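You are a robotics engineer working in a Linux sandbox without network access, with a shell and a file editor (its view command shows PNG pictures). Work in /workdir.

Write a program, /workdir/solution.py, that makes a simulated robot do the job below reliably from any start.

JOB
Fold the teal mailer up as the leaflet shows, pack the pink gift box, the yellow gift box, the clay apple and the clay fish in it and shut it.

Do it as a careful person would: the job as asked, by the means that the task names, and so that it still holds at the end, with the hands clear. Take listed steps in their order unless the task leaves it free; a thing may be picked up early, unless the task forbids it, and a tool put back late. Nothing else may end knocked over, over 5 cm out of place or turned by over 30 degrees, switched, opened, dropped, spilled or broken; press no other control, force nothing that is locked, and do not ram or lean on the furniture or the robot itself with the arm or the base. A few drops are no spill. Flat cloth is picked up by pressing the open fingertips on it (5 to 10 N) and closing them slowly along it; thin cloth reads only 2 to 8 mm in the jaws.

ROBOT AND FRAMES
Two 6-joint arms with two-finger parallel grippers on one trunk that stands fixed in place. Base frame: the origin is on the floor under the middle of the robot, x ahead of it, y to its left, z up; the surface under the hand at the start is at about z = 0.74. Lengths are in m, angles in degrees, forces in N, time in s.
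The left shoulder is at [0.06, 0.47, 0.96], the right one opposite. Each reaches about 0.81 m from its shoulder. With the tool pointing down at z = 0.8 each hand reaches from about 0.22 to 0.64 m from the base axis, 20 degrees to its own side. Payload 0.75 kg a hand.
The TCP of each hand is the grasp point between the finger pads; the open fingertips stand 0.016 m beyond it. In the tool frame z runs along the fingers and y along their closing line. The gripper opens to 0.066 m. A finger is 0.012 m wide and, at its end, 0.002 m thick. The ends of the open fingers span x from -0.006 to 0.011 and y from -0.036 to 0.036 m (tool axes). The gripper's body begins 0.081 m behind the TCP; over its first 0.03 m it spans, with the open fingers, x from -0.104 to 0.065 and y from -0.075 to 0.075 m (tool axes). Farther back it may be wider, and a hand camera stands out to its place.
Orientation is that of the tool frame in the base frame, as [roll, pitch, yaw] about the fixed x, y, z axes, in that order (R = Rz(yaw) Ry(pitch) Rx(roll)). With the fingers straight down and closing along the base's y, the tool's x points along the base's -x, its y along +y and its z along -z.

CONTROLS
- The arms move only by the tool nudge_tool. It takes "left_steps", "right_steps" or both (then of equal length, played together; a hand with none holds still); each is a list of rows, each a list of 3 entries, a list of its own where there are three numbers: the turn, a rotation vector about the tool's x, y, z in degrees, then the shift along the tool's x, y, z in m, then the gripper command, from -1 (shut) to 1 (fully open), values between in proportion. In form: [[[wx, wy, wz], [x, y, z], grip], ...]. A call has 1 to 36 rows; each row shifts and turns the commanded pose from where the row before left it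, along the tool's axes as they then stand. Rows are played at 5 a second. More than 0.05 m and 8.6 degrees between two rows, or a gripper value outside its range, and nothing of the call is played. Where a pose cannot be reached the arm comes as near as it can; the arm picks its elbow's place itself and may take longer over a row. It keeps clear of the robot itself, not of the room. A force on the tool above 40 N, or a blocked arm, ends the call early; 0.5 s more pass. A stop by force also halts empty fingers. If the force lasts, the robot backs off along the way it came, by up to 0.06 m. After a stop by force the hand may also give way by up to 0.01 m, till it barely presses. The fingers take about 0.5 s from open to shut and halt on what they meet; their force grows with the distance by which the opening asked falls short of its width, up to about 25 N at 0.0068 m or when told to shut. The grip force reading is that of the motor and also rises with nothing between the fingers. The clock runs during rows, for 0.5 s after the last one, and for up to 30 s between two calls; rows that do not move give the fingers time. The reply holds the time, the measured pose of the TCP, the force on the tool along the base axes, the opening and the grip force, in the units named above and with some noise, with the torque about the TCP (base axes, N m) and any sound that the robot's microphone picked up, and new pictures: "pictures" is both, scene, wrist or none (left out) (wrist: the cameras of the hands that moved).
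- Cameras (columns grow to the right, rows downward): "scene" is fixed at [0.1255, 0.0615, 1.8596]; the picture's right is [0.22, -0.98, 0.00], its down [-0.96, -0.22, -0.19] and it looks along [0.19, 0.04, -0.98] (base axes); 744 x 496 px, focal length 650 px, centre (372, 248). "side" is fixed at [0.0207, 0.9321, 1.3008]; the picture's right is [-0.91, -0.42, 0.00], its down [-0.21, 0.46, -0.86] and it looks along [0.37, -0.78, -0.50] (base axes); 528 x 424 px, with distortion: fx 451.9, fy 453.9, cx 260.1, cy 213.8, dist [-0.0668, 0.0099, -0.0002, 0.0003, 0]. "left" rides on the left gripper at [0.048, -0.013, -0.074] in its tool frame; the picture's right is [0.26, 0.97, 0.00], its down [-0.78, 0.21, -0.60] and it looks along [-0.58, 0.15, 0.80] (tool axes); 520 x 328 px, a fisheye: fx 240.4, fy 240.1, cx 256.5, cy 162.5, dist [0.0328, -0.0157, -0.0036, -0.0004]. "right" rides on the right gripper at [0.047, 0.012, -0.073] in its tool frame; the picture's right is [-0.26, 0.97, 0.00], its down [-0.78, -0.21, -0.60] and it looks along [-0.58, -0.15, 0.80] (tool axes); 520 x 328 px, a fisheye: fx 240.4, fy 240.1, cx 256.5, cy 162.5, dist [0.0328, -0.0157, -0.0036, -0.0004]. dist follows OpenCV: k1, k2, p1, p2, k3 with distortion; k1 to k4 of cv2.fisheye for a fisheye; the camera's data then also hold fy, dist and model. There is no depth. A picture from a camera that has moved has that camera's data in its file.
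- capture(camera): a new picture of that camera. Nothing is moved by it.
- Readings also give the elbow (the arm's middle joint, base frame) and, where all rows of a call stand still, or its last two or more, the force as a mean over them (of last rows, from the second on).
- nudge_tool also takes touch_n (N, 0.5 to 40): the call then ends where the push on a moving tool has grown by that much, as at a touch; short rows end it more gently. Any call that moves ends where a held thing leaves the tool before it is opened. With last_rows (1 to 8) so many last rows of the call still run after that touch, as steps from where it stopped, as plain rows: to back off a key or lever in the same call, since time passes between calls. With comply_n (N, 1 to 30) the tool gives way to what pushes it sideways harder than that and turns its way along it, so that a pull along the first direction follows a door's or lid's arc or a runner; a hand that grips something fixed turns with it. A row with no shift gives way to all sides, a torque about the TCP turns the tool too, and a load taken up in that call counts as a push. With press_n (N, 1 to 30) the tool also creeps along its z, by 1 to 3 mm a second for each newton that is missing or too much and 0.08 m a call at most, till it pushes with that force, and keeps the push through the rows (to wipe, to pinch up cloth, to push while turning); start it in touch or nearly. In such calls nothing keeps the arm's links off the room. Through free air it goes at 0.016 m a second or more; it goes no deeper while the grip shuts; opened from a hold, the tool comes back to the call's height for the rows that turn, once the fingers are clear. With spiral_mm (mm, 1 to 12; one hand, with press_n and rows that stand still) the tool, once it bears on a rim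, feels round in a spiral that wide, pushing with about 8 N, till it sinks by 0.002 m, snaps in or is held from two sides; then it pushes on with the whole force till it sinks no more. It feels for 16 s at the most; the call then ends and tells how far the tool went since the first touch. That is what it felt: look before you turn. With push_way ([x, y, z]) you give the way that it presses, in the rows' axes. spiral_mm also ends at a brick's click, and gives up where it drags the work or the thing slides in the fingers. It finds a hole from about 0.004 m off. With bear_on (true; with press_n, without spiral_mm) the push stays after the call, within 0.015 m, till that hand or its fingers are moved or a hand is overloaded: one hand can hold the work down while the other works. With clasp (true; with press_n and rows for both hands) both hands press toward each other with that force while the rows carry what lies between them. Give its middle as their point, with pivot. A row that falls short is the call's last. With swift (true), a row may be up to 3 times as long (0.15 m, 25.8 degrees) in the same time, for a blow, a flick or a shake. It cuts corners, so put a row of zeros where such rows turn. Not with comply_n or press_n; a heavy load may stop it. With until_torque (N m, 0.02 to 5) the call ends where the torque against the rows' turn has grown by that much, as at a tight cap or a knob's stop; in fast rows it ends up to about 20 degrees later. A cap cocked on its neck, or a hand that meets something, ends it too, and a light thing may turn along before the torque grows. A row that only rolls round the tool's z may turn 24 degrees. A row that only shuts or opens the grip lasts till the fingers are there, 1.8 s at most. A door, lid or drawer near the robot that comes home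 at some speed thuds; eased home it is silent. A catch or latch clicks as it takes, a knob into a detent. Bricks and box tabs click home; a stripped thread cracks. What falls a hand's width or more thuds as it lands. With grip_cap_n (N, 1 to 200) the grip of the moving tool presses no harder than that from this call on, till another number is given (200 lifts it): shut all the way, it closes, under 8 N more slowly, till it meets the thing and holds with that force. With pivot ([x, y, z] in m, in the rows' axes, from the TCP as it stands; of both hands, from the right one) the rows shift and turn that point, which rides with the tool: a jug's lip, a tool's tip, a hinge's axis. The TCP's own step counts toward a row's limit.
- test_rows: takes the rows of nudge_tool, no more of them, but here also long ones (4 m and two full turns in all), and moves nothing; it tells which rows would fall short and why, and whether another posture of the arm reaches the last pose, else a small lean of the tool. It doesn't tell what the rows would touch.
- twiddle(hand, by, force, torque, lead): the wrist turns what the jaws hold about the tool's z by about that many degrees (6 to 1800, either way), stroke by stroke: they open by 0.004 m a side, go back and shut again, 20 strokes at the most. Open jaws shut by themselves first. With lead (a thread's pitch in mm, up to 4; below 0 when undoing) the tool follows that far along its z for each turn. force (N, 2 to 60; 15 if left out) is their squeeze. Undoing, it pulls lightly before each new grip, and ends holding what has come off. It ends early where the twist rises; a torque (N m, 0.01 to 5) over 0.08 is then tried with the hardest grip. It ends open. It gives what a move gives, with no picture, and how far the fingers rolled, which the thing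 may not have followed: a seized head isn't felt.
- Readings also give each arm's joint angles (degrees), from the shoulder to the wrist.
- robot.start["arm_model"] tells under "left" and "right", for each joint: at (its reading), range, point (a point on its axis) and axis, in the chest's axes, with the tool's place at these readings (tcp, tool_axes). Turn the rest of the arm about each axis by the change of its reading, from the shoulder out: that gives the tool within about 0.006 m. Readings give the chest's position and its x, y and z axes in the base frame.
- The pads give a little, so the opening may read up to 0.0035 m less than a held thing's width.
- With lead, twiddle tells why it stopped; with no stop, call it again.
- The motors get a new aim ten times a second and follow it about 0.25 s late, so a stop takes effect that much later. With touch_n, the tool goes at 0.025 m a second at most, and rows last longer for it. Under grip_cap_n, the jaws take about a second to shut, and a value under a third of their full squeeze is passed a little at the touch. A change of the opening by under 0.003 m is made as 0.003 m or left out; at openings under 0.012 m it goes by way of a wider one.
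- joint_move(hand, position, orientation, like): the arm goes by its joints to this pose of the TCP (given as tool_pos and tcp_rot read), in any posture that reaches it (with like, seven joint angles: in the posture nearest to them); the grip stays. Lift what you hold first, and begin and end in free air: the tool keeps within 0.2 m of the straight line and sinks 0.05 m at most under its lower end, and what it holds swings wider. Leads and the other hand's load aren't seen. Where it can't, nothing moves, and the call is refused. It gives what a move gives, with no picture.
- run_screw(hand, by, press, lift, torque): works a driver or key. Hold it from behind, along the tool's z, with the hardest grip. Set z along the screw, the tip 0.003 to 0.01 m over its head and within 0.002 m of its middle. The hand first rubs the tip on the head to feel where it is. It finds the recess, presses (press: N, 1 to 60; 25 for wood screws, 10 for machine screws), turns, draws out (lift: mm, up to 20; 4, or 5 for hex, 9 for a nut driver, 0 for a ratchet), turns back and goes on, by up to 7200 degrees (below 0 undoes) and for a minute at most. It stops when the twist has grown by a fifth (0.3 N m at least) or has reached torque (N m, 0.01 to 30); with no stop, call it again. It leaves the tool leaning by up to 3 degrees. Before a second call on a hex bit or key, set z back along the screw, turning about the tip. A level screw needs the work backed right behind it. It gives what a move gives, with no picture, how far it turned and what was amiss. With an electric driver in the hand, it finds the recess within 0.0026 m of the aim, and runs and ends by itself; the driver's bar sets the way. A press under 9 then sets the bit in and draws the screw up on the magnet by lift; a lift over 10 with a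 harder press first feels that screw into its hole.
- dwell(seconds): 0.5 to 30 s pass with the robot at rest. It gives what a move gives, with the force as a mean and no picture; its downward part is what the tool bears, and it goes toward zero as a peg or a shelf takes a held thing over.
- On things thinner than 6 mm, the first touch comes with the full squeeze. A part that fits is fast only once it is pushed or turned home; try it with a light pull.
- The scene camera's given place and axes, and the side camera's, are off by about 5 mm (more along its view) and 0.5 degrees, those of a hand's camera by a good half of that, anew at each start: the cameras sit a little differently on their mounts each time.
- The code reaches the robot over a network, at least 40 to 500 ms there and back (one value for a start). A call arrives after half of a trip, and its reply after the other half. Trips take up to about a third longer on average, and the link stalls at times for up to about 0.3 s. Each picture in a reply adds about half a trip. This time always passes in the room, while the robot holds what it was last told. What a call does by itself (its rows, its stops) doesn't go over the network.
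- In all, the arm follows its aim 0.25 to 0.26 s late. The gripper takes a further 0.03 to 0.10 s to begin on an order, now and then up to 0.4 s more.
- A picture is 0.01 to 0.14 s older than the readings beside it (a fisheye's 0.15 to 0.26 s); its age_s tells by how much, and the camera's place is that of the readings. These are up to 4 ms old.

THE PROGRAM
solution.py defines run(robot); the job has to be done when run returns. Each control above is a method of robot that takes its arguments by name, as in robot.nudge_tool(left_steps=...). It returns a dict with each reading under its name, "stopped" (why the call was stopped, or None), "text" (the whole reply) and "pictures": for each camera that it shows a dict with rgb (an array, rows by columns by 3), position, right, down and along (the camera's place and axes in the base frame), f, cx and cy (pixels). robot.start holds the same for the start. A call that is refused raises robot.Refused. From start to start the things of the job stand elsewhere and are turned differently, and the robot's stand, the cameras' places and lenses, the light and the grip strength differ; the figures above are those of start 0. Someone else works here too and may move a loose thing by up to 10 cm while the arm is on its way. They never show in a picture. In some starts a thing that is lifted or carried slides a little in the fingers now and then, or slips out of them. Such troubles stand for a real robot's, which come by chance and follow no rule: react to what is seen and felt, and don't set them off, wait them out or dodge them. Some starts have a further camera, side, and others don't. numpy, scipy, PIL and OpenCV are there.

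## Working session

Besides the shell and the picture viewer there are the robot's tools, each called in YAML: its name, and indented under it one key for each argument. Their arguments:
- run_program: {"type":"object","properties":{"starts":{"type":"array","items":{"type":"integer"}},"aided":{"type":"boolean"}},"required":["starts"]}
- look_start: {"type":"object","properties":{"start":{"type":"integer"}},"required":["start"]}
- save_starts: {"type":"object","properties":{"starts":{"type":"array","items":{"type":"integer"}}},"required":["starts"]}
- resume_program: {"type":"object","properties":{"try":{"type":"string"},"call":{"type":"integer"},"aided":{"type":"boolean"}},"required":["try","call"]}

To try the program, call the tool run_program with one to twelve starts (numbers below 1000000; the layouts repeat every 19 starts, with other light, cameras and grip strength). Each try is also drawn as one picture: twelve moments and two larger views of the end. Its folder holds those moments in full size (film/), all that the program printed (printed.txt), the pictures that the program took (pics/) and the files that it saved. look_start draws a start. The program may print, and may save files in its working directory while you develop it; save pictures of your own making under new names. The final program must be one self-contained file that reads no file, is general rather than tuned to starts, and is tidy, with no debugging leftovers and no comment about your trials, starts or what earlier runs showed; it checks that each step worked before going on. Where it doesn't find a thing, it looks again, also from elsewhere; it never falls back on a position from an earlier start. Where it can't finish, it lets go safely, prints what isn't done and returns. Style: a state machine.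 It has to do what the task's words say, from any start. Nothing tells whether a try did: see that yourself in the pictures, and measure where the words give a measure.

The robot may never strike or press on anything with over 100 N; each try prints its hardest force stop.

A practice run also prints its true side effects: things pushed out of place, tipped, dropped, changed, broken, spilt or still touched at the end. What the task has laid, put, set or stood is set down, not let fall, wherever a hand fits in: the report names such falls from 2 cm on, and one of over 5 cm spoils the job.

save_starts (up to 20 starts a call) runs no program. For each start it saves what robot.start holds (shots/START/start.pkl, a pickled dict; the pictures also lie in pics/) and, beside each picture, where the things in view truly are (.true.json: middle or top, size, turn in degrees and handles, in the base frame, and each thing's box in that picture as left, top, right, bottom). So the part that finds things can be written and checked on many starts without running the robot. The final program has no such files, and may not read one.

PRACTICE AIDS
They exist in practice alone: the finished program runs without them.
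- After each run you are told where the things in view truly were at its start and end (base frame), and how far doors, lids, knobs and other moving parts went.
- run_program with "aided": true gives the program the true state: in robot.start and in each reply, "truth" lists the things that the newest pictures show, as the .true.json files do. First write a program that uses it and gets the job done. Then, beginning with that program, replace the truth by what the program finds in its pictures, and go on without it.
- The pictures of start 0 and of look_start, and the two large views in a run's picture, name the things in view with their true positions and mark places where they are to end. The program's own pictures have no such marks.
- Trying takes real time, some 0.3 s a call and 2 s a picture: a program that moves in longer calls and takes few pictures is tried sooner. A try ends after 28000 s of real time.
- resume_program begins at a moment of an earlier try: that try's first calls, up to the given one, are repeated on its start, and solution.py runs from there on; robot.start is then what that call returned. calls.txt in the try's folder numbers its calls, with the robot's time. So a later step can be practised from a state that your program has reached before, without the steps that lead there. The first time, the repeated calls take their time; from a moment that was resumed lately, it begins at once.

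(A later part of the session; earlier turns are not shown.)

```bash
cd /workdir; cat src/f_closing.py src/g_job.py; cat t34.py t35.py t29.py t23.py; cat mk bk so full.py
```

```text
# ---------------------------------------------------------------- shutting

LEVEL = tool(0, 74, 180)                 # fingers nearly level, pointing in from the right and closing along v
BACK_SET = 88.0                          # where the latched side walls hold the back wall
LID_LENGTH = TUCK_HINGE - LID_HINGE
BENT_TUCK, BENT_WING = 35.0, 60.0         # the least angles at which these count as folded
LID_HOME = 66.0                          # a fingertip on the shut lid is no higher than this


def on_lid(lid, u, height, ahead):
    """A point `height` from the lid's hinge and `ahead` of its middle plane, toward the inside."""
    return panel_frames({"back": BACK_SET, "lid": lid})["lid"](vec(u, LID_HINGE + height, BOARD / 2 + ahead))


def along_lid(lid):
    return to_front(BACK_SET + lid - 90) @ LEVEL


def lid_press(lid, reach, lean, force):
    """The way that puts the rear one of the open fingers on the lid, `reach` from its front edge."""
    return finger_at(on_lid(lid, -42, LID_LENGTH - reach, -2), to_front(lean) @ tool(180, 16, 180), FULL_OPENING, 90,
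                     -force * UP)


class Closer(Folder):
    """The moves that fold the lid's flaps and shut it."""

    def __init__(self, robot):
        super().__init__(robot)
        self.lid_home = False

    def bend_tuck(self, side):
        """Pinches the tuck flap from the side and turns it about its crease."""
        lid = self.folds["lid"]

        def flap(tuck, u, width):
            tip = on_lid(lid, u, LID_LENGTH + 30 * cosd(tuck), 30 * sind(tuck))
            return Way(tip, to_front(BACK_SET + lid + tuck - 90) @ tool(0, 90, 180), opening(width), NO_PUSH)

        tuck = self.folds["tuck"]
        self.aside(side, flap(tuck, 0, 60))
        self.act(side, [flap(tuck, 150, 60), flap(tuck, 42, 60)])
        self.squeeze(side, [flap(tuck, 42, width) for width in (45, 30, 15, 0, 0, 0)])
        self.squeeze(side, [flap(angle, 42, 0) for angle in np.linspace(tuck, 108, 9)[1:]])
        self.wait(4)
        self.squeeze(side, [flap(angle, 42, 0) for angle in (90, 75, 62)])
        self.act(side, [flap(62, 42, 24), Way(), Way()])
        self.act(side, [flap(62, 150, 24), Way(ASIDE)])

    def flatten_wing(self, side):
        """Pushes one wing round with a finger and pinches it flat; tells whether lid and wing are in the pinch."""
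        lid = self.folds["lid"]

        def wing(angle, gap=2.5, force=4):
            lever = np.interp(angle, (15, 60, 90, 120), (35, 28, 30, 35))
            give = np.interp(angle, (0, 15, 45, 90, 135), (0, 12, 10, 5, 3))
            ahead = lever * sind(angle) - gap * cosd(angle) + give
            width = max(44 * (angle <= 90), ahead + 6)
            tip = on_lid(lid, WING_HINGE + lever * cosd(angle) + gap * sind(angle), 45, ahead - width / 2)
            return Way(tip, along_lid(lid), opening(width), -force * vec(sind(angle), cosd(angle), 0))

        start = wing(0, 26, 0)
        self.aside(side, start)
        self.act(side, [start._replace(tip=start.tip + vec(50, 0, 0)), start])
        self.act(side, [wing(0, force=0), wing(15), wing(30), wing(45)], step=6)
        self.act(side, [wing(angle) for angle in (60, 75, 90)], step=6)
        self.squeeze(side, [wing(angle) for angle in (105, 120, 135)], step=5)
        self.squeeze(side, [wing(150, force=0), Way(on_lid(lid, 48, 47, 2), grip=SHUT)] + [Way()] * 3, step=5)
        self.wait(10)
        return self.arms[side].width > BOARD

    def free_wing(self, side, lid):
        """Slides the fingers off a flattened wing."""
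        self.act(side, [Way(on_lid(lid, 48, 47, 5), along_lid(lid), opening(22), NO_PUSH), Way(), Way()])
        self.act(side, [Way(on_lid(lid, 70, 49, 8), grip=opening(34)), Way(on_lid(lid, 100, 52, 8))], step=8)
        self.act(side, [Way(on_lid(lid, 150, 52, 8)), Way(ASIDE)])

    def swing_lid(self, side, far, rest):
        """Swings the pinched lid, bearing down on the mailer through it, and lets it go where it will rest."""
        def pinch(lid, force):
            return Way(on_lid(lid, 48, 47, 2), along_lid(lid), push=-force * UP)

        self.squeeze(side, [pinch(lid, 7) for lid in np.linspace(self.folds["lid"], far, 7)], step=6, swing=5)
        self.wait(5)
        self.squeeze(side, [pinch(lid, 3) for lid in ((far + rest) / 2, rest)], step=6)
        self.free_wing(side, rest)

    def raise_lid(self, side):
        """Stands a tipped lid up again by a folded wing, so that a hand can get at the front wall."""
        self.expected = {"lid": (-25, 0, 50)}
        self.flatten_wing(side)
        self.swing_lid(side, -25, -5)
        self.look()

    def tuck_in(self, side):
        """Forks the lid's front edge, one fingertip on the lid and one on the tuck flap, and leads the flap in.

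        The other hand stands behind the back wall as a stop, so that the mailer does not slide away.
        """
        def fork(lid, tuck, reach=35, lift=0.0, down=0, back=0):
            tilt = BACK_SET + lid - 90
            down_lid, down_tuck = vec(0, sind(tilt), -cosd(tilt)), vec(0, -sind(tilt + tuck), cosd(tilt + tuck))
            front = on_lid(lid, -42, LID_LENGTH, 0) + down_tuck * reach + to_front(-90) @ down_tuck * 2
            rear = on_lid(lid, -42, LID_LENGTH, -2)
            if tilt > (180 - tuck) / 2:
                rear = rear + down_lid * reach
            else:
                rear = rear + down_lid * max(0, (rear - front)[2]) / cosd(tilt)
                rear = vec(-42, rear[1] + 2, front[2])
            across, leaning = rear - front, tool(180, np.interp(lid, (25, 54), (25, 16)), 180)
            return Way((front + rear) / 2 + lift * UP, to_front(bearing(across[1:])) @ leaning,
                       opening(np.linalg.norm(across)), vec(0, back, -down))

        def stop(gap, force=0, u=-62, z=40):
            return Way(vec(u, WALL_HINGE + 11 + gap, z), to_front(-22) @ tool(90, 50, 0), SHUT, vec(0, -force, 0))

        lid, tuck = self.folds["lid"], self.folds["tuck"]
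        self.expected = {"lid": (20, 91, 93), "tuck": (40, 88, 110)}
        self.aside(side, fork(lid, tuck), stop(0))
        self.act(side, [Way(ASIDE + 80 * UP), fork(lid, tuck, lift=30), fork(lid, tuck, lift=8)],
                 [stop(30, u=-200, z=100)])
        self.act(side, [fork(angle, tuck + 6, down=2) for angle in np.linspace(lid, 54, 5)], step=5)
        self.act(side, hold=[stop(24, u=-90, z=50), stop(12), stop(0), Way()], step=12)
        bending = ((80, 2), (95, 4), (108, 4), (120, 4))
        self.squeeze(side, [fork(54, angle, down=3, back=force) for angle, force in bending],
                     [stop(0, force) for _, force in bending], step=4, swing=4)
        self.squeeze(side, [fork(angle, 120, down=4, back=4) for angle in (60, 66)], step=3)
        self.squeeze(side, [fork(74, 112, 25, down=4, back=2)], [stop(0, 2)], step=3)
        self.act(side, [lid_press(75, 25, 15, 4), Way()], [stop(0)], step=4)
        self.act(side, [lid_press(82, 28, 8, 5), lid_press(92, 30, 0, 6)], step=4)
        self.act(side, [lid_press(92, 30, 0, 10)], [stop(20), stop(30, u=-200, z=100), Way(ASIDE * vec(-1, 1, 1))])
        self.press_home(side)

    def press_home(self, side):
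        """Presses harder until the lid sinks no more, and feels whether it has come down to the walls' height."""
        for force in (15, 20, 25, 30):
            before = self.where(side)[2]
            self.act(side, [Way(push=-force * UP), Way(), Way()])
            if before - self.where(side)[2] < 1.5:
                break
        self.wait(10)
        self.lid_home = self.where(side)[2] < LID_HOME
        self.act(side, [Way(push=NO_PUSH), Way(vec(-20, -55, 110)), Way(ASIDE)])
        self.look()

    def press_lid(self, side):
        """Presses down a lid whose flaps are in, but which is not yet home."""
        down = lid_press(92, 30, 0, 0)
        self.expected = {"lid": (20, 91, 93)}
        self.aside(side, down)
        self.act(side, [Way(down.tip + 70 * UP), Way(down.tip + 40 * UP)])
        self.act(side, [down, lid_press(92, 30, 0, 10), Way()], step=4)
        self.press_home(side)

    def fold_flaps(self, side):
        """Folds one wing in, and the tuck flap too if it is still flat; after the second wing, tips the lid."""
        wing, other = (f"{SIDES[s]} wing" for s in (side, -side))
        self.expected = {wing: (0, 100, 130), "lid": (-25, self.folds["lid"], 50), "tuck": (0, 60, 100)}
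        self.hold_wall(side)
        if self.folds["tuck"] < BENT_TUCK:
            self.bend_tuck(side)
        if self.flatten_wing(side) and self.folds[other] >= BENT_WING:
            self.expected["lid"] = (-25, 24, 60)
            self.release_wall(side)
            self.swing_lid(side, 48, 30)
        else:
            self.free_wing(side, self.folds["lid"])
            self.leave_wall(side)
        self.look()


# ---------------------------------------------------------------- the state machine

TRIES = {"slide_blank": 10, "crease_lid": 5, "park": 5, "pack": 5, "find_things": 10, "recover": 12}
TIPPED_LID, TUCKED_LID, SHUT_LID = 10.0, 70.0, 82.0     # the least angles that the lid shows at these stages


class Job(Closer):
    """What has been seen and felt decides the next state; each state ends by looking at what it has done."""

    def __init__(self, robot):
        super().__init__(robot)
        self.tries = Counter()

    @property
    def loose(self):
        return [name for name in SLOTS if name not in self.packed]

    @property
    def tipped(self):
        """Whether the lid leans so far forward that it keeps a hand from the front wall."""
        return not self.loose and self.folds["lid"] >= TIPPED_LID and self.folds["tuck"] >= BENT_TUCK

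    @property
    def shut(self):
        return self.lid_home and self.folds["lid"] >= SHUT_LID

    def to_slide(self, place, twist):
        """Whether the blank still has to be slid to a place; the longer that takes, the less exact it need be."""
        slack = 1 + 0.25 * max(self.tries["slide_blank", place] - 3, 0)
        return self.off(place, vec(10, 20) * slack, twist * slack)

    def next_state(self):
        """The state to enter, as a method's name and its arguments; None once the job is done."""
        if self.shape is None:
            return ("survey",)
        return self.next_clearing() or self.next_wall() or self.next_side() or self.next_packing() \
            or self.next_closing()

    def next_clearing(self):
        """Each loose thing has to be known, out of the way of the folding, and easy to take."""
        if any(name not in self.things for name in self.loose):
            return ("find_things",)
        for name in sorted(self.loose, key=lambda name: -abs(self.things[name].place[1])):
            at = self.things[name]
            in_the_way = len(self.latched) < 2 and abs(at.place[1]) < WORK_ZONE
            if in_the_way or self.easiest(name, packing_grasps(name), at) is None:
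                return "park", name
        return None

    def next_wall(self):
        """The front and back walls are creased, each crease leaving a gap for the next, and stood up."""
        folds = self.folds
        if folds["back"] < 15:
            if self.to_slide(NEAR_PLACE, 6):
                return "slide_blank", NEAR_PLACE
            if folds["lid"] + folds["back"] < 6:
                return ("crease_lid",)
            return ("crease_front",) if folds["front"] < 8 else ("lift_lid",)
        if folds["front"] < 55:
            return ("slide_blank", WORK_PLACE) if self.to_slide(WORK_PLACE, 4) else ("raise_front",)
        if not self.tipped and self.off(WORK_PLACE, (22, 40), 12):
            return "fetch_back", 1 if self.mailer.origin[1] > 0 else -1
        return ("raise_back",) if folds["back"] < 60 else None

    def next_side(self):
        """The ears go in, and then each side wall is rolled over them until its tabs click."""
        folds = self.folds
        for side, name in SIDES.items():
            if side not in self.latched and min(folds[f"{name} {end} ear"] for end in ENDS.values()) < 60:
                return "fold_ears", side
        for side, name in reversed(SIDES.items()):
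            if side not in self.latched:
                if folds[f"{name} outer"] > 80:
                    return "seat_side", side
                if self.latched and folds["lid"] > 1:
                    return "open_lid", -side
                return "fold_side" if folds[f"{name} top"] + folds[f"{name} inner"] > 45 else "bend_side", side
        return None

    def next_packing(self):
        return ("pack", self.loose[0]) if self.loose else None

    def next_closing(self):
        """The lid's flaps are folded, led into the mailer, and the lid is pressed home."""
        folds = self.folds
        for side, name in SIDES.items():
            if folds[f"{name} wing"] < BENT_WING:
                return ("raise_lid", -side) if self.tipped else ("fold_flaps", side)
        if not self.tipped:
            return "fold_flaps", -1
        if folds["lid"] < TUCKED_LID:
            return "tuck_in", 1
        return None if self.shut else ("press_lid", 1)

    def survey(self):
        """Finds the flat blank and calibrates by it; each new attempt has the hands somewhere else."""
        self.both(AHEAD, [LOOKOUTS[self.tries["survey",] - 1]], by_joints=True)
        self.realign()
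        self.shape = search(self.view("scene"), Shape(Frame.on_table(360, 0, -90), {}), range(-180, 180, 6), 250)
        if self.gauge() < 0.7:
            self.shape = None

    def find_things(self):
        self.seek([name for name in self.loose if name not in self.things])

    def withdraw(self):
        """Sets down what is still held, lets go, and draws both hands back along their fingers."""
        for arm in self.arms.values():
            arm.relax()
        if self.held and not self.lost_hold:
            side = hand_for(self.held)
            below = vec(*self.arms[side].pose.origin[:2], GRIP_HEIGHT)
            with suppress(Stopped):
                self.move(GROUND, {side: [Way(below)]}, step=5, touch_n=10)
        self.held = None
        for arm in self.arms.values():
            arm.grip = max(arm.grip, opening(min(arm.width + 14, FULL_OPENING)))
        self.move(GROUND, {side: [Way()] * 4 for side in SIDES}, grip_cap_n=FULL_GRIP)
        for side, arm in self.arms.items():
            at = GROUND.inverse() @ arm.pose
            back = at.origin - at.axes[:, 2] * 70
            for tip in (back, vec(*back[:2], max(back[2], TRAVEL))) if at.origin[2] < 2 * TRAVEL else ():
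                with suppress(Stopped):
                    self.move(GROUND, {side: [Way(tip)]}, step=15)

    def recover(self):
        self.withdraw()
        if self.shape is not None:
            self.look()

    def undone(self):
        """The parts of the job that are left."""
        return ["folding the mailer up"] * (len(self.latched) < 2) \
            + [f"packing the {name}" for name in self.loose] + ["shutting it"] * (not self.shut)

    def run(self):
        """Goes from state to state; one that is cut short leads to `recover`, one that keeps failing to Trouble."""
        state = self.next_state()
        while state:
            self.tries[state] += 1
            if self.tries[state] > TRIES.get(state[0], 3):
                raise Trouble(f"{state[0]} did not work")
            try:
                getattr(self, state[0])(*state[1:])
                state = self.next_state()
            except (Stopped, self.robot.Refused) as reason:
                print(f"{state[0]} was interrupted: {reason}")
                state = ("recover",)


def run(robot):
    job = Job(robot)
    try:
        job.run()
        print("The mailer is folded, packed and shut.")
    except Exception as reason:
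        with suppress(Stopped, robot.Refused):
            job.withdraw()
        print(f"Gave up: {reason}. Not done: {', '.join(job.undone())}.")
exec(open('t23.py').read().split("if __name__")[0])
for run,n,f,name,v,t,inbox,d in cases('095_start310'):
    if 'yellow' not in name: continue
    c=A(t['centre'][:2])*1e3; print(n,f,v.spot(name,c,(140,140),cell=1.))
    p=pic(f); px=v.project(vec(*c,TABLE+19)).astype(int)
    m=v.shows(THINGS[name].hue)&~v.black
    cls=np.zeros_like(p['rgb']); cls[v.table]=(200,200,170); cls[v.teal]=(0,140,140); cls[v.dark]=(60,60,60); cls[m]=(255,220,0)
    Image.fromarray(np.hstack([p['rgb'],cls])).save('view/a.png'); break
"""share of clipped pixels in the hand cameras' hover pictures, per run"""
import glob,os,numpy as np
from PIL import Image
out=[]
for run in sorted(glob.glob('/workdir/runs/08[2456]_*')+glob.glob('/workdir/runs/09[15]_*')):
    o=[]
    for cam in('right','left','scene'):
        F=sorted(glob.glob(run+'/pics/*_%s.png'%cam))[:30:2]
        c=[np.mean(np.array(Image.open(f).convert('RGB')).min(2)>=250) for f in F]
        o.append('%s %.2f/%.2f'%(cam[0],np.median(c),max(c)) if max(c)>0.03 else '')
    if any(o): print(os.path.basename(run),*o)
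"""picture code on saved starts: mailer search and things in scene and hand views"""
from dev import *
N=Counter()
for i in range(int(sys.argv[1]),int(sys.argv[2])):
    s=pickle.load(open('/workdir/shots/%d/start.pkl'%i,'rb')); o=[]
    for c in('scene','right','left'):
        T={t['name']:t for t in json.load(open('/workdir/shots/%d/pics/000_%s.true.json'%(i,c)))['things']}; v=View(s['pictures'][c])
        if c=='scene' and 'teal mailer' in T:
            m=T['teal mailer']; sh=search(v,Shape(Frame.on_table(360,0,-90),{}),range(-180,180,6),250); N['mailer']+=1
            d=np.linalg.norm(sh.mailer.origin[:2]-A(m['centre'][:2])*1e3); a=wrap(sh.mailer.yaw-m['yaw'])
            if d>25 or abs(a)>6: o.append('mailer d%.0f a%.0f'%(d,a))
        for n in THINGS:
            at=v.spot(n,*(((480,0),(280,590)) if c=='scene' else ((450,v.pose.origin[1]),(250,240)))); t=T.get(n)
            if t is None:
                if at: o.append('%s:%s unlisted %s'%(c,n,at.place[:2].round()))
                continue
            b=t.get('box',[0,0,999,999]); N[c]+=1
            if at is None: o.append('%s:%s none'%(c,n)) if c=='scene' or (abs(t['centre'][1]*1e3-v.pose.origin[1])<210 and 230<t['centre'][0]*1e3 and b[0]>60 and b[2]<460 and b[1]>2 and b[3]<200) else 0
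            elif np.linalg.norm(at.place[:2]-A(t['centre'][:2])*1e3)>(25 if c=='scene' else 60): o.append('%s:%s off %s'%(c,n,(at.place[:2]-A(t['centre'][:2])*1e3).round()))
    if o: print(i,i%19,'; '.join(o).replace(' gift box','').replace('clay ',''))
print(N)
"""re-runs spot() on all hover/park/pack pictures of runs"""
from dev import *
import sys
def cases(pattern):
  for run in sorted(glob.glob('/workdir/runs/%s*'%pattern)):
    H=pickle.load(open(run+'/hist.pkl','rb')); caps=[int(l.split()[0]) for l in open(run+'/calls.txt') if 'capture' in l]
    pics=[f for f in sorted(glob.glob(run+'/pics/*.png')) if not os.path.basename(f).startswith('000')]
    caps=caps[-len(pics):]; tags={}; state={}; st=None
    for l in open(run+'/log.txt'):
        w=l.split()
        if not w or not w[0].isdigit(): continue
        if w[1]=='=====': st=l
        elif ':' in w[1]: tags[int(w[0])]=w[1]; state[int(w[0])]=st
    for n,f in zip(caps,pics):
        t=tags.get(n-1,'')
        if t.startswith(('hover','set_down')) and n in H:
            name=[k for k in THINGS if k in state[n-1]][0]; T,d=pickle.loads(H[n]); cam=f[:-4].split('_')[-1]
            v=View(pic(f)); v.arm=d['arms'][CAMERAS[cam]]; v.joints=v.arm.joints; v.pose=true_pose(v,d['errors'][cam])
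            yield run,n,f,name,v,T[name],t.startswith('set_down') and 'pack' in state[n-1],d
if __name__=='__main__':
  for pat in sys.argv[1:]:
    for run,n,f,name,v,t,inbox,d in cases(pat):
        c=A(t['centre'][:2])*1e3
        at=v.spot(name,d['shape'].mailer.origin[:2],(100,110),BOARD,cell=1.) if inbox else v.spot(name,c+(5,-3),(140,140),cell=1.)
        e=at and (at.place[:2]-c).round(1).tolist(); h=at and round(wrap(at.heading-t['yaw']-90,180))
        if at is None or np.abs(e).max()>2.5 or (abs(h)>5 and 'apple' not in name) or 'fish' in name: print(run[-11:],n,os.path.basename(f),name,'box' if inbox else '',e,h)
#!/bin/bash
# builds the single-file solution.py from src
cd /workdir; python3 - <<'P'
import glob,re
s='\n\n\n'.join(open(f).read().strip('\n') for f in sorted(glob.glob('src/*.py')))+'\n'
open('solution.py','w').write(s); compile(s,'solution.py','exec'); print(len(s.split('\n')),'lines')
P
#!/bin/bash
# keeps a copy of src under the number of the next run
n=$(( 10#$(ls /workdir/runs | tail -1 | cut -c1-3) + 1 )); mkdir -p /workdir/bak/$n; cp /workdir/src/*.py /workdir/dev.py /workdir/bak/$n/; echo "next run $n"
#!/bin/bash
# so run: only what was out of the ordinary in each start
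for r in $(ls -d /workdir/runs/${1}*); do python3 - $r <<'P'
import sys,re,collections
L=open(sys.argv[1]+'/log.txt',errors='ignore').read().split('\n'); C=collections.Counter(); o=[]
for l in L:
    if '=====' in l:
        st=re.sub(r"<[^>]*>|[(),']| t=\d+| gift box|clay ",'',l.split('===== ')[1]).strip(); C[st]+=1
        if (C[st]>1 and st!='slide_blank') or st.split()[0] in('seat_side','press_lid','fetch_back') or st=='slide_blank' and C[st]>4: o.append(l.split()[0]+':'+st+'#%d'%C[st])
    elif l.startswith('PRINT') or 'Trouble' in l or 'Error' in l: o.append('<'+re.sub(r'; the command.*|was interrupted|PRINT ','',l)[:110]+'>')
cal=[l.split()[3] for l in L if ' CAL ' in l]; mis=max(float(l.split('mis')[1]) for l in L if ' LOOK ' in l)
print(sys.argv[1].split('_')[-1],'DONE' if C['None'] else 'NOT DONE','cal',*cal,'mis',mis,*o)
P
done
import sys; sys.path.insert(0,'/workdir')
from dev import *
def run(robot):
    d=harness(Job)(robot); guard(d)
```

```bash
cd /workdir; python3 t34.py; grep -n "=====\|PRINT" runs/095_start310/log.txt | head -40; cat dev.py | head -150
```

```text
46 /workdir/runs/095_start310/pics/056_right.png None
1:0 ===== ('survey',) t=0
11:26 ===== ('find_things',) t=39
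17:28 ===== ('park', 'clay apple') t=46
32:43 ===== ('park', 'yellow gift box') t=75
35:PRINT park was interrupted: the yellow gift box is not where it was
45:55 ===== ('find_things',) t=92
48:57 ===== ('park', 'yellow gift box') t=97
51:PRINT park was interrupted: the yellow gift box is not where it was
61:69 ===== ('find_things',) t=114
64:71 ===== ('park', 'yellow gift box') t=119
67:PRINT park was interrupted: the yellow gift box is not where it was
77:83 ===== ('find_things',) t=136
80:85 ===== ('park', 'yellow gift box') t=141
83:PRINT park was interrupted: the yellow gift box is not where it was
93:97 ===== ('find_things',) t=158
96:99 ===== ('park', 'yellow gift box') t=163
99:PRINT park was interrupted: the yellow gift box is not where it was
109:111 ===== ('find_things',) t=181
112:113 ===== ('park', 'yellow gift box') t=186
"""dev harness: loads src/*.py into one namespace, logs, keeps state for resume, reads truth"""
import glob,pickle,json,os,copy,sys
for _f in sorted(glob.glob('/workdir/src/*.py')): exec(compile(open(_f).read(),_f,'exec'))
from scipy.optimize import least_squares
A=np.array
CAL={5:{1:[.7,.42,-.12,-1.87,-.49,4.99],-1:[-2.34,-.83,.86,6.52,.29,5.32]},14:{1:[.07,.43,-.49,-1.85,2.13,-1.78],-1:[.76,-.36,.29,-.91,-1.2,-.97]}}
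def pname(n):
    n=n.replace('teal mailer ','')
    for a,b in((' wall top',' top'),(' wall',''),('lid wing','wing'),(' flap','')): n=n.replace(a,b)
    return n
def ab(k): return {'base':'B','front':'F','back':'K','lid':'L','tuck':'T'}.get(k) or ''.join(w[0] for w in k.split())
class Spy:
    """wraps the robot: counts calls, keeps the truth"""
    def __init__(s,robot,n=0,T=None):
        s.r=robot; s.n=n; s.T=T or {}; s.start=robot.start; s.Refused=getattr(robot,'Refused',Exception); s.see(robot.start)
    def see(s,r):
        if r.get('truth'): s.fresh=set()
        for t in r.get('truth',[]): k=pname(t['name']); s.T[k]=t; s.fresh.add(k)
    fresh=set()
    def __getattr__(s,k):
        f=getattr(s.r,k)
        def g(**a):
            r=f(**a); s.last=r; s.n+=1; s.see(r); return r
        return g
    def folds(s): return {k:t['now'] for k,t in s.T.items() if 'now' in t}
    def frame(s):
        m=s.T['teal mailer']; return Frame.on_table(m['centre'][0]*1e3,m['centre'][1]*1e3,m['yaw'])
def hand_parts(w):
    box=lambda x,y,z:A([[a,b,c] for a in x for b in y for c in z],float); P={}
    for s in(1,-1):
        y=w/2
        P['fin%+d'%s]=np.vstack([box((-3.5,8.5),(s*y,s*(y+2)),(16,)),box((-23,28),(s*y,s*(y+25)),(-50,-60))])
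        P['root%+d'%s]=box((-18,20),(s*(y+2),s*(y+22)),(-60,-81))
    P['rail']=box((-32,22),(-75,75),(-81,-90)); P['rail2']=box((-32,-10),(-75,75),(-90,-111)); P['body']=box((-30,25),(-25,25),(-90,-135))
    P['d405']=box((-21,21),(-21,21),(-23,0))@about_y(25).T+[-82.5,0,-104]; P['mount']=box((-70,-30),(-15,15),(-110,-130))
    P['fish']=box((36,65),(-25,25),(-68,-95)); P['wrist']=box((-28,28),(-32,32),(-135,-215))
    return {k:p-TIP for k,p in P.items()}
from scipy.spatial import ConvexHull
def _grid(P,ds=3.):
    o=P.outline; lo,hi=o.min(0),o.max(0); g=np.stack(np.meshgrid(np.arange(lo[0],hi[0],ds*2),np.arange(lo[1],hi[1],ds*2)),-1).reshape(-1,2)
    g=g[[cv2.pointPolygonTest(o[:,:2].astype(np.float32),tuple(map(float,p)),False)>=0 for p in g]]
    e=np.vstack([a+(b-a)*np.linspace(0,1,int(np.linalg.norm(b-a)/ds)+2)[:,None] for a,b in zip(o,np.roll(o,1,0))])
    return np.vstack([np.c_[g,np.full(len(g),1.5)],e])
GRID={k:_grid(P) for k,P in PANELS.items()}
_H={}
def hulls(w):
    w=round(w)
    if w not in _H:
        o={}
        for k,p in hand_parts(w).items():
            h=ConvexHull(p); E={tuple(sorted((s[i],s[j]))) for s in h.simplices for i,j in((0,1),(1,2),(0,2))}
            o[k]=(h.equations,np.vstack([p[a]+(p[b]-p[a])*np.linspace(0,1,9)[:,None] for a,b in E]))
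        _H[w]=o
    return _H[w]
def clear(pose,w,folds,other=None,lim=8,table=True):
    """clearances under lim of a hand (tip frame in the mailer frame) to panels, table, other hand"""
    F=panel_frames(folds); out={}
    for k,(eq,pts) in hulls(w).items():
        if table: out[k,'table']=pose(pts)[:,2].min()
        for n in PANELS: out[k,ab(n)]=(pose.local(F[n](GRID[n]))@eq[:,:3].T+eq[:,3]).max(1).min()-1.5
        if other:
            for n,(_,p2) in hulls(other[1]).items(): out[k,'O'+n]=(pose.local(other[0](p2))@eq[:,:3].T+eq[:,3]).max(1).min()
    return ' '.join('%s/%s:%.0f'%(a,b,d) for (a,b),d in sorted(out.items(),key=lambda x:x[1]) if d<lim)
# ---- path-wide clearance check (dry runs)
G4={k:_grid(P,4.) for k,P in PANELS.items()}; _E={}
def eqs(w):
    w=round(w)
    if w not in _E:
        H=hulls(w); E=[np.unique(e.round(4),axis=0) for e,_ in H.values()]
        _E[w]=(list(H),np.vstack(E),np.cumsum([0]+[len(e) for e in E[:-1]]),[p for _,p in H.values()])
    return _E[w]
def gaps(pose,w,P):
    """(parts x) least distance and index of the nearest point"""
    names,E,idx,_=eqs(w); L=pose.local(P); m=np.flatnonzero((np.abs(L[:,0]+20)<125)&(np.abs(L[:,1])<110)&(L[:,2]<35))
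    if not len(m): return np.full(len(names),35.),np.zeros(len(names),int)
    d=np.maximum.reduceat(L[m]@E[:,:3].T+E[:,3],idx,axis=1); return np.minimum(d.min(0),35),m[d.argmin(0)]
def sweep(s,rows,M,fo0,fo1,lim=7,flim=0):
    n=len(next(iter(rows.values()))); worst={}; I=M.inverse()
    def note(k,d,i):
        if d<worst.get(k,(1e9,))[0]: worst[k]=(d,i)
    for i in range(n):
        t=i/max(n-1,1); F=panel_frames({k:fo0.get(k,0)+(fo1.get(k,0)-fo0.get(k,0))*t for k in {*fo0,*fo1}})
        P=np.vstack([F[k](G4[k]) for k in PANELS]); who=np.concatenate([[ab(k)]*len(G4[k]) for k in PANELS])
        st={k:(rows[k][i] if k in rows else (a.aim,a.grip)) for k,a in s.arms.items()}
        pose={k:I@s.arms[k].tip_at(st[k][0]) for k in st}; W={k:(st[k][1]+1)*33 for k in st}
        for k in st:
            h='R' if k>0 else 'L'; names,_,_,pts=eqs(W[k]); d,j=gaps(pose[k],W[k],P)
            for nm,x,y,p in zip(names,d,j,pts):
                note((h,nm,who[y]),x-1.5,i); w=M(pose[k](p))
                if not nm.startswith('fin'): note((h,nm,'table'),w[:,2].min()-TABLE,i)
                note((h,nm,'stand'),np.maximum(w[:,0]-180,w[:,2]-833).min()-8,i)
            pt=I(s.arms[k].chain(st[k][0])[1]); seg=pt[2]+(pt[3]-pt[2])*np.linspace(0,1,12)[:,None]
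            note((h,'forearm','card'),np.linalg.norm(P[::5,None]-seg,axis=2).min()-45,i)
            m=np.ptp(s.arms[k].range,axis=1)/2-np.abs(st[k][0]-s.arms[k].range.mean(1)); note((h,'joint',str(m.argmin())),m.min()-1,i)
        d,_=gaps(pose[1],W[1],pose[-1](np.vstack(eqs(W[-1])[3])))
        for nm,x in zip(eqs(W[1])[0],d): note(('R',nm,'hand'),x-3,i)
        cp={k:s.arms[k].command_for(st[k][0],0,rows[k][i][2] if k in rows else s.arms[k].push)@Frame(TIP) for k in st}
        d,_=gaps(cp[1],W[1],cp[-1](np.vstack(eqs(W[-1])[3])))
        for nm,x in zip(eqs(W[1])[0],d): note(('CMD',nm,'hand'),x-15,i)
        for k in st:
            for nm,p in zip(eqs(W[k])[0],eqs(W[k])[3]): w=cp[k](p); note(('CMD%+d'%k,nm,'stand'),np.maximum(w[:,0]-180,w[:,2]-833).min()-15,i)
    return ' '.join('%s.%s/%s:%.0f@%d'%(*k,d,i) for k,(d,i) in sorted(worst.items(),key=lambda x:x[1][0]) if d<(flim if k[1].startswith('fin') and k[2] not in('hand','stand') else lim))+' [%d]'%n

V=vec
def harness(Base):
    class X(Base):
        """the real program, logged, with its state kept for resuming and the truth beside its estimates"""
        snap=None; dry=False
        def __init__(s,robot,resume=None):
            s.hist={}; s.f=open('log.txt','w',buffering=1)
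            if resume:
                H=pickle.load(open(glob.glob('/workdir/runs/%s*/hist.pkl'%resume[0])[0],'rb')); T,d=pickle.loads(H[resume[1]])
                s.hist={k:v for k,v in H.items() if k<=resume[1]}; s.adrift=False; s.held=None; s.lag={1:11.,-1:11.}; s.expected={}; s.lid_home=False; s.__dict__.update(d); [a.__dict__.setdefault('trim',np.zeros(6)) for a in s.arms.values()]; s.robot=Spy(robot,resume[1],T); s.reply=robot.start
            else: Base.__init__(s,Spy(robot))
        def log(s,*a): print(*a,file=sys.stdout if s.dry else s.f)
        def save(s):
            if s.dry: return
            s.hist[s.robot.n]=pickle.dumps((s.robot.T,{k:v for k,v in s.__dict__.items() if k not in('robot','hist','f','reply','snap') and not callable(v) or k=='shape'}))
            pickle.dump(s.hist,open('hist.pkl','wb'))
        def tag(s):
            f=sys._getframe(2)
            while f.f_code.co_name in('go','act','squeeze','both','aside','glance','look','move','wait','hold_down','let_go','play'): f=f.f_back
            return '%s:%d'%(f.f_code.co_name[:10],f.f_lineno)
        def angles(s):
            T=s.robot.T
            if 'teal mailer' not in T: return ''
            m=T['teal mailer']
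            return 'M%s y%d t%d '%(np.round(A(m['centre'])*1e3).astype(int).tolist(),m['yaw'],m['tilt'])+' '.join('%s=%.0f'%(ab(k),t['now']) for k,t in sorted(T.items()) if k in s.robot.fresh and abs(t.get('now',0))>0.7)
        def move(s,F,ways,fo=None,**kw):
            tag=s.tag()
            if s.dry:
                rows=s.trace(F,ways,**{k:v for k,v in kw.items() if k in('step','swing','by_joints')}); s.rows=getattr(s,'rows',0)+len(next(iter(rows.values())))+4
                if s.shape: print(tag,sweep(s,rows,s.mailer,s.folds,s.folds),*[rows[k][-1][0].round().astype(int).tolist() for k in rows])
                for k,r in rows.items(): TRACE.extend((tag,k,q,g) for q,g,_ in r)
                return Base.move(s,F,ways,**kw)
            ok=Base.move(s,F,ways,**kw); s.save(); o='%d %s'%(s.robot.n,tag)
            for k in ways:
                a=s.arms[k]; p=F.local(a.pose.origin)
                o+=' %s%s e%s F%s w%.0f'%('R' if k>0 else 'L',p.round().astype(int).tolist(),(p-F.local(a.goal.origin)).round().astype(int).tolist(),(A(s.reply[a.name+'_force'])@F.axes).round().astype(int).tolist(),a.width)
            ex=[l[:200] for l in s.reply['text'].split('\n') if not l.startswith(('time','left_','right_','chest','stops so')) and 'joints allow' not in l]
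            if s.snap:
                fr=set(); reply=s.reply
                for c in s.snap.split(): s.robot.capture(camera=c); fr|=s.robot.fresh; s.save()
                s.robot.fresh=fr; o+=' | '+s.angles()
            s.log(o.replace(', ',','),ex or '','' if ok else 'STOPPED'); return ok
        def wait(s,t):
            if not s.dry: Base.wait(s,t); s.save()
        def play(s,c,**k):
            if not s.dry: return Base.play(s,c,**k)
            for a in s.arms.values(): a.joints=a.aim-a.offsets
```

View /workdir/view/a.png

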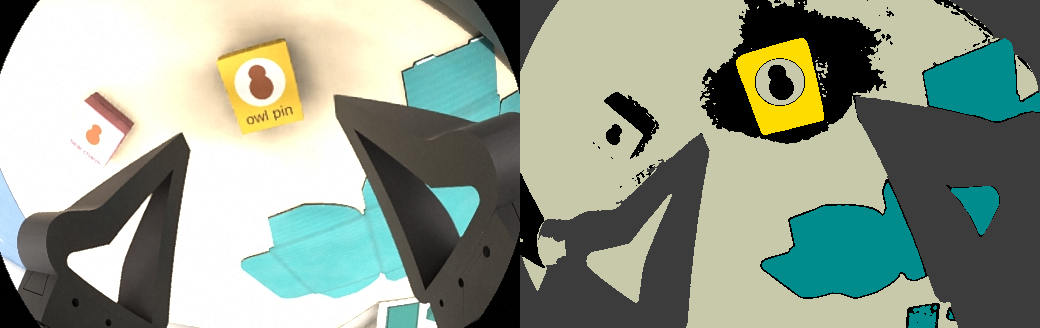

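```bash
cd /workdir; ./so 095_start307; awk '/raise_front/{f=1} f' runs/095_start307/log.txt | cut -c1-230 | head -110
```

```text
start307 DONE cal 0.99 mis 0.04 <raise_front : stopped in row 11 (left hand): the force on the tool passed its limit at 40 N (the readings are > 161:fetch_back 1#1 <fold_ears : stopped in row 10 (left hand): the held thing left the tool> 211:fetch_back 1#2 225:fold_ears 1#2 <fold_ears : stopped in row 10 (left hand): the held thing left the tool> 244:fetch_back 1#3 258:fold_ears 1#3 <fold_side : stopped in row 10 (right hand): the held thing left the tool> 354:fold_side -1#2 <fold_side : stopped in row 1 (right hand): the held thing left the tool> 374:fetch_back -1#1 <fetch_back : stopped in row 10 (right hand): the held thing left the tool> 389:fetch_back -1#2 403:fold_side -1#3
139 ===== ('raise_front',) t=347
140 raise_fron:189 R[242,-19,128] e[2,1,-2] F[-1,3,-1] w66 L[-242,-18,132] e[-2,2,2] F[2,2,-1] w27  
141 raise_fron:190 R[29,-94,71] e[5,-1,-4] F[2,-2,0] w66  
142 raise_fron:191 L[-10,16,102] e[2,-4,1] F[1,0,0] w27  
143 raise_fron:191 R[28,-91,6] e[4,0,-2] F[2,-2,0] w66 L[-12,23,13] e[0,-3,-4] F[-1,-2,-1] w27  
144 raise_fron:191 L[-10,26,10] e[2,0,4] F[-4,-3,10] w26  
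145 raise_fron:191 L[-10,26,9] e[0,0,-1] F[-3,-3,25] w26  
146 raise_fron:192 R[24,-53,42] e[0,-4,-4] F[-2,-5,-3] w27 L[-10,26,9] e[0,0,-1] F[-1,4,26] w27  
147 raise_fron:195 R[17,-20,34] e[0,0,0] F[-1,0,1] w26 ['stopped in row 11 (left hand): the force on the tool passed its limit at 40 N (the readings are from after the stop); the commanded pose is now the measured one'] STOPPED
PRINT raise_front was interrupted: stopped in row 11 (left hand): the force on the tool passed its limit at 40 N (the readings are from after the stop); the commanded pose is now the measured one
RECOVER
148 withdraw:120 R[378,-16,34] e[-1,0,0] F[2,2,-4] w40 L[426,13,12] e[-1,-2,2] F[4,-3,-3] w41  
149 withdraw:126 R[371,-57,95] e[0,0,5] F[1,2,-2] w40  
150 withdraw:126 R[372,-57,129] e[1,0,4] F[1,3,-1] w40  
151 withdraw:126 L[421,56,70] e[1,-2,4] F[4,-3,-3] w41  
152 withdraw:126 L[421,57,130] e[1,-1,5] F[6,-3,-2] w41  
153 recover:131 R[235,83,153] e[0,-2,3] F[1,-6,-1] w65 L[-235,84,150] e[0,-1,0] F[0,-1,0] w66  
158 recover:131 R[237,-26,182] e[-3,4,2] F[0,1,0] w65 L[-240,-30,181] e[0,0,1] F[-1,2,-2] w66  
161 LOOK recover:131 430 5 -83.7 K=23 F=71 L=11 rw=7 mis0.01 
      TRUE M[434, 3, 742] y-84 t0  t=394
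161 ===== ('fetch_back', 1) t=394
162 hold_wall:102 L[-240,-21,130] e[0,-1,0] F[-2,-4,-3] w60  
163 hold_wall:103 L[-46,-63,100] e[0,2,0] F[-7,-5,-1] w60  
164 hold_wall:104 L[-45,-57,34] e[1,2,1] F[-1,-2,-1] w60  
165 hold_wall:105 L[-43,-54,15] e[3,5,6] F[1,0,0] w12  
166 hold_wall:106 L[-44,-54,14] e[2,5,5] F[5,3,1] w2  
167 hold_wall:107 L[-44,-54,13] e[2,5,4] F[4,5,23] w2  
168 leave_wall:116 R[238,-21,132] e[-2,-1,2] F[-1,-2,1] w65 L[-44,-54,14] e[2,5,5] F[5,5,4] w2  
169 leave_wall:119 L[-45,-50,13] e[1,9,3] F[1,2,1] w2  
170 release_wa:110 L[-45,-56,31] e[1,3,-2] F[3,2,-2] w40  
171 release_wa:112 L[-238,-21,132] e[2,-1,2] F[-1,-3,-1] w40  
172 fetch_back:126 R[240,-32,180] e[0,-2,0] F[0,-1,0] w65 L[-238,-31,181] e[2,-1,1] F[0,-1,-3] w65  
175 LOOK fetch_back:126 401 5 -89.7 K=23 F=70 L=11 rw=8 mis0.00 
      TRUE M[405, 3, 742] y-90 t0  t=434
175 ===== ('raise_back',) t=434
176 raise_back:206 R[238,-20,130] e[-2,0,0] F[0,4,-2] w65 L[-237,-19,132] e[3,1,2] F[0,1,-2] w65  
177 raise_back:207 L[-138,-17,104] e[0,1,2] F[-2,-3,0] w65  
178 raise_back:207 R[84,164,70] e[-1,-1,1] F[3,-7,1] w65 L[-138,-10,17] e[0,2,-1] F[0,1,-3] w65  
179 raise_back:207 L[-137,-8,9] e[1,4,2] F[0,2,5] w65  
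180 raise_back:207 L[-137,-8,8] e[0,0,-1] F[-1,-5,26] w65  
182 raise_back:208 R[99,-85,55] e[1,2,0] F[-1,2,1] w65  
184 raise_back:210 R[165,67,131] e[0,1,0] F[-2,5,-1] w65  
185 raise_back:212 R[240,-20,133] e[0,0,3] F[1,2,-1] w65 L[-239,-19,130] e[1,1,0] F[1,2,-2] w65  
186 raise_back:213 R[237,84,151] e[2,-1,1] F[2,-9,-1] w65 L[-236,84,149] e[-1,-1,-1] F[0,1,-1] w65  
189 raise_back:213 R[239,-28,181] e[-1,2,1] F[-2,5,-1] w65 L[-239,-28,181] e[1,2,1] F[0,6,0] w65  
192 LOOK raise_back:213 401 5 -89.8 K=81 F=70 L=15 rw=7 mis0.00 
      TRUE M[404, 3, 742] y-90 t0 lbe=-1 rbe=-1 rw=8 t=491
192 ===== ('fold_ears', 1) t=491
193 hold_wall:102 R[240,-22,129] e[0,-2,-1] F[0,2,-1] w0 L[-242,-20,128] e[-2,0,-2] F[1,3,-3] w59  
194 hold_wall:103 L[-48,-63,99] e[-2,2,-1] F[-4,-4,-2] w59  
195 hold_wall:104 R[186,120,61] e[3,1,1] F[0,2,0] w0 L[-46,-57,33] e[0,2,0] F[2,2,0] w59  
196 hold_wall:105 L[-45,-50,16] e[0,0,0] F[0,0,1] w11 ['stopped in row 10 (left hand): the held thing left the tool; the commanded pose is now the measured one'] STOPPED
PRINT fold_ears was interrupted: stopped in row 10 (left hand): the held thing left the tool; the commanded pose is now the measured one
RECOVER
197 withdraw:120 R[522,-180,62] e[0,1,1] F[1,0,-2] w14 L[351,49,16] e[0,0,0] F[3,-3,-2] w25  
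198 withdraw:126 R[535,-227,113] e[0,0,2] F[3,1,-3] w14  
199 withdraw:126 R[537,-226,125] e[2,1,0] F[9,3,-2] w14  
200 withdraw:126 L[348,62,88] e[-1,-2,3] F[3,-3,1] w25  
201 withdraw:126 L[348,63,127] e[-1,-1,2] F[4,-5,0] w25  
203 recover:131 R[235,84,156] e[0,-1,6] F[1,-7,0] w65 L[-232,83,154] e[3,-2,4] F[0,-2,0] w65  
208 recover:131 R[240,-28,178] e[0,2,-2] F[0,5,-2] w65 L[-241,-28,180] e[-1,2,0] F[0,4,-1] w65  
211 LOOK recover:131 417 4 -92.3 K=75 F=71 lw=2 L=16 rw=8 mis0.00 
      TRUE M[421, 2, 742] y-92 t0 lbe=-1 rbe=-1 rw=8 t=534
211 ===== ('fetch_back', 1) t=534
212 hold_wall:102 L[-242,-20,128] e[-2,0,-2] F[0,0,-1] w62  
213 hold_wall:103 L[-46,-67,99] e[0,-2,-1] F[-4,-4,-1] w62  
214 hold_wall:104 L[-46,-60,32] e[0,-1,-1] F[0,-1,-2] w62  
215 hold_wall:105 L[-46,-55,15] e[0,4,6] F[-1,0,4] w12  
216 hold_wall:106 L[-46,-56,15] e[0,3,6] F[-2,0,4] w2  
217 hold_wall:107 L[-46,-56,14] e[0,3,5] F[-6,-6,24] w2  
218 leave_wall:116 R[239,-22,131] e[-1,-2,1] F[-1,-1,-1] w65 L[-46,-56,15] e[0,3,6] F[-8,-6,2] w2  
219 leave_wall:119 L[-47,-51,14] e[-1,8,4] F[-1,0,1] w2  
220 release_wa:110 L[-47,-57,32] e[-1,2,-1] F[6,5,-2] w40  
221 release_wa:112 L[-240,-20,129] e[0,0,-1] F[2,4,0] w40  
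222 fetch_back:126 R[239,-31,181] e[-1,-1,1] F[1,-2,0] w65 L[-238,-31,180] e[2,-1,0] F[1,0,-2] w65  
225 LOOK fetch_back:126 401 4 -90.0 K=74 F=70 L=14 rw=8 mis0.00 
      TRUE M[405, 2, 741] y-90 t0 lbe=-1 rw=8 t=573
225 ===== ('fold_ears', 1) t=573
226 hold_wall:102 R[240,-20,127] e[0,0,-3] F[0,1,-2] w0 L[-241,-20,129] e[-1,0,-1] F[1,1,-2] w59  
227 hold_wall:103 L[-49,-68,101] e[-3,-3,1] F[-5,-4,-2] w59  
228 hold_wall:104 R[184,119,59] e[1,0,-1] F[1,-2,0] w0 L[-46,-59,33] e[0,0,0] F[3,2,-1] w59  
229 hold_wall:105 L[-45,-52,16] e[0,0,0] F[-3,-2,0] w11 ['stopped in row 10 (left hand): the held thing left the tool; the commanded pose is now the measured one'] STOPPED
PRINT fold_ears was interrupted: stopped in row 10 (left hand): the held thing left the tool; the commanded pose is now the measured one
RECOVER
230 withdraw:120 R[520,-179,60] e[0,0,1] F[0,0,-3] w14 L[349,48,16] e[0,-1,1] F[1,-4,-3] w25  
231 withdraw:126 R[534,-228,110] e[1,-2,1] F[5,-1,-2] w14  
232 withdraw:126 R[533,-229,127] e[-1,-2,2] F[0,0,-2] w14  
233 withdraw:126 L[347,60,89] e[-1,-4,3] F[3,-4,-1] w25  
234 withdraw:126 L[346,64,127] e[-2,0,2] F[-3,3,-2] w25  
236 recover:131 R[234,83,153] e[-1,-2,3] F[1,-6,-1] w65 L[-234,83,153] e[1,-2,3] F[-1,-2,-1] w66  
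241 recover:131 R[240,-29,176] e[0,1,-4] F[-1,4,-3] w65 L[-240,-29,183] e[0,1,3] F[1,1,0] w66  
244 LOOK recover:131 415 4 -92.1 K=74 F=70 L=13 rw=7 mis0.00 
      TRUE M[418, 2, 741] y-92 t0 lbe=-1 rbe=-1 rw=8 t=616
244 ===== ('fetch_back', 1) t=616
245 hold_wall:102 L[-240,-20,128] e[0,0,-2] F[-1,-2,-2] w60  
246 hold_wall:103 L[-47,-68,98] e[-1,-3,-2] F[-3,-4,-1] w60  
247 hold_wall:104 L[-47,-59,31] e[-1,0,-2] F[2,2,-2] w60  
248 hold_wall:105 L[-44,-56,11] e[2,3,2] F[2,2,1] w12  
249 hold_wall:106 L[-44,-56,11] e[2,3,2] F[4,3,2] w2  
250 hold_wall:107 L[-45,-56,10] e[1,3,1] F[1,2,23] w2  
251 leave_wall:116 R[241,-20,129] e[1,0,-1] F[-1,1,-2] w65 L[-45,-56,11] e[1,3,2] F[-6,-6,1] w2  
252 leave_wall:119 L[-47,-52,11] e[-1,7,1] F[3,4,2] w2  
253 release_wa:110 L[-48,-57,31] e[-2,2,-2] F[-3,-3,0] w40  
254 release_wa:112 L[-240,-20,131] e[0,0,1] F[2,4,-1] w40  
255 fetch_back:126 R[240,-31,180] e[0,-1,0] F[-1,-1,-1] w65 L[-238,-30,181] e[2,0,1] F[1,2,-2] w64  
258 LOOK fetch_back:126 400 3 -90.3 K=73 F=70 L=13 rw=7 mis0.00 
      TRUE M[404, 1, 741] y-90 t0 lbe=-1 rw=8 t=656
258 ===== ('fold_ears', 1) t=656
259 hold_wall:102 R[241,-21,128] e[1,-1,-2] F[0,-2,-2] w0 L[-240,-21,127] e[0,-1,-3] F[0,0,-3] w61  
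260 hold_wall:103 L[-49,-65,102] e[-3,0,2] F[-5,-3,-1] w61  
```

```bash
cd /workdir; sed -n 150,260p dev.py; cat edit.py
```

```text
            for a in s.arms.values(): a.joints=a.aim-a.offsets
            return True
        def view(s,camera):
            if s.dry: return None
            v=Base.view(s,camera); v.picture=s.robot.last['pictures'][camera]; v.fresh=set(s.robot.fresh); v.start=v.pose; s.save(); return v
        def dump(s,kind,views,**k):
            pickle.dump(dict(T=s.robot.T,fresh=set().union(*[v.fresh for v in views]),views=[(v.picture,v.camera,v.arm,v.joints,v.start) for v in views],**k),open('%s%03d.pkl'%(kind,s.robot.n),'wb'))
        def calibrate(s,views):
            s.dump('cal',views,shape=s.shape); g=Base.calibrate(s,views); s.save()
            s.log(s.robot.n,'CAL good %.2f'%g,s.mailer.origin.round(1),round(s.mailer.yaw,1),s.angles(),*[e.round(1).tolist() for e in s.errors.values()]); return g
        def locate(s,views):
            ranges=s.expected
            if s.dry: s.assume({k:v[1] for k,v in ranges.items()}); s.expected={}; return
            before=s.shape; Base.locate(s,views); s.dump('look',views,shape=before,ranges=ranges); s.save()
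            s.robot.fresh=set().union(*[v.fresh for v in views])
            s.log(s.robot.n,'LOOK',s.tag(),'%.0f %.0f %.1f'%(*s.mailer.origin[:2],s.mailer.yaw),' '.join('%s=%.0f'%(ab(k),a) for k,a in sorted(s.folds.items()) if abs(a)>1.5),'mis%.2f'%max(v.misfit(s.shape) for v in views),'\n      TRUE',s.angles(),'t=%.0f'%s.reply['time'])
        def next_state(s):
            st=Base.next_state(s); s.save(); s.log(s.robot.n,'=====',st,'t=%.0f'%s.reply.get('time',0))
            return None if st and s.until(st) else st
        def recover(s,*a):
            s.log('RECOVER'); return Base.recover(s,*a)
        def found(s,name,at):
            t=s.robot.T.get(name); s.log(s.robot.n,'FOUND',name,at and (at.place[:2].round().tolist(),round(at.heading)),t and (np.round(A(t['centre'])*1e3).tolist(),round(t['yaw'])),*(['uv',s.mailer.local(at.place)[:2].round().tolist()] if at and len(s.latched)==2 else [])); return Base.found(s,name,at)
        def until(s,st): return False
    return X
TRACE=[]
class DryBot:
    def __init__(s,i=14): s.start=pickle.load(open('/workdir/shots/%d/start.pkl'%i,'rb'))
    def __getattr__(s,k): return lambda **a:{}
def dryjob(Base,x=378,y=0,yaw=-90,i=14,**folds):
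    os.makedirs('/tmp/dry',exist_ok=True); os.chdir('/tmp/dry')
    d=harness(Base)(DryBot(i)); d.dry=True; d.shape=Shape(Frame.on_table(x,y,yaw),folds); return d
def load(f):
    d=pickle.load(open(f,'rb')); vs=[]
    for p,c,arm,j,pose in d['views']:
        v=View(p); v.camera,v.arm,v.joints,v.pose,v.picture=c,arm,j,pose,p; vs.append(v)
    d['views']=vs; return d
MID={'front':(0,-88.3),'back':(0,88.6),'lid':(0,175.7),'tuck':(0,259.5)}
for _s,_n in SIDES.items(): MID.update({_n+' outer':(_s*122.7,0),_n+' top':(_s*155.6,0),_n+' inner':(_s*188.3,0),_n+' wing':(_s*107,177),_n+' front ear':(_s*117,-87.5),_n+' back ear':(_s*117,87.5)})
def true_flat(T):
    K=[k for k in MID if k in T and abs(T[k]['now'])<1]; m=T['teal mailer']; P=A([(*MID[k],0) for k in K]); Q=A([T[k]['centre'][:2] for k in K])*1e3
    r=least_squares(lambda x:np.r_[(Frame.on_table(*x)(P)[:,:2]-Q).ravel(),2*(x[:2]-A(m['centre'][:2])*1e3)],[m['centre'][0]*1e3,m['centre'][1]*1e3,m['yaw']],loss='soft_l1'); return r.x,r.fun.std()
from PIL import Image
def pic(f):
    p=json.load(open(f[:-4]+'.json')); p['rgb']=A(Image.open(f).convert('RGB')); return p
def guard(d):
    import traceback,builtins
    globals()['print']=lambda *a,**k: builtins.print(*a,**k) if k else d.log('PRINT',*a)
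    try: d.run()
    except Exception: d.log(traceback.format_exc()[-700:])
def edit(p,*pairs):
    p='/workdir/src/'+p; s=open(p).read()
    for a,b in pairs:
        assert s.count(a)==1,(p,a,s.count(a))
        s=s.replace(a,b)
    open(p,'w').write(s)
def swap(p,start,end,new):
    p='/workdir/src/'+p; s=open(p).read(); a=s.index(start); b=s.index(end,a) if end else len(s)
    open(p,'w').write(s[:a]+new+s[b:])
```

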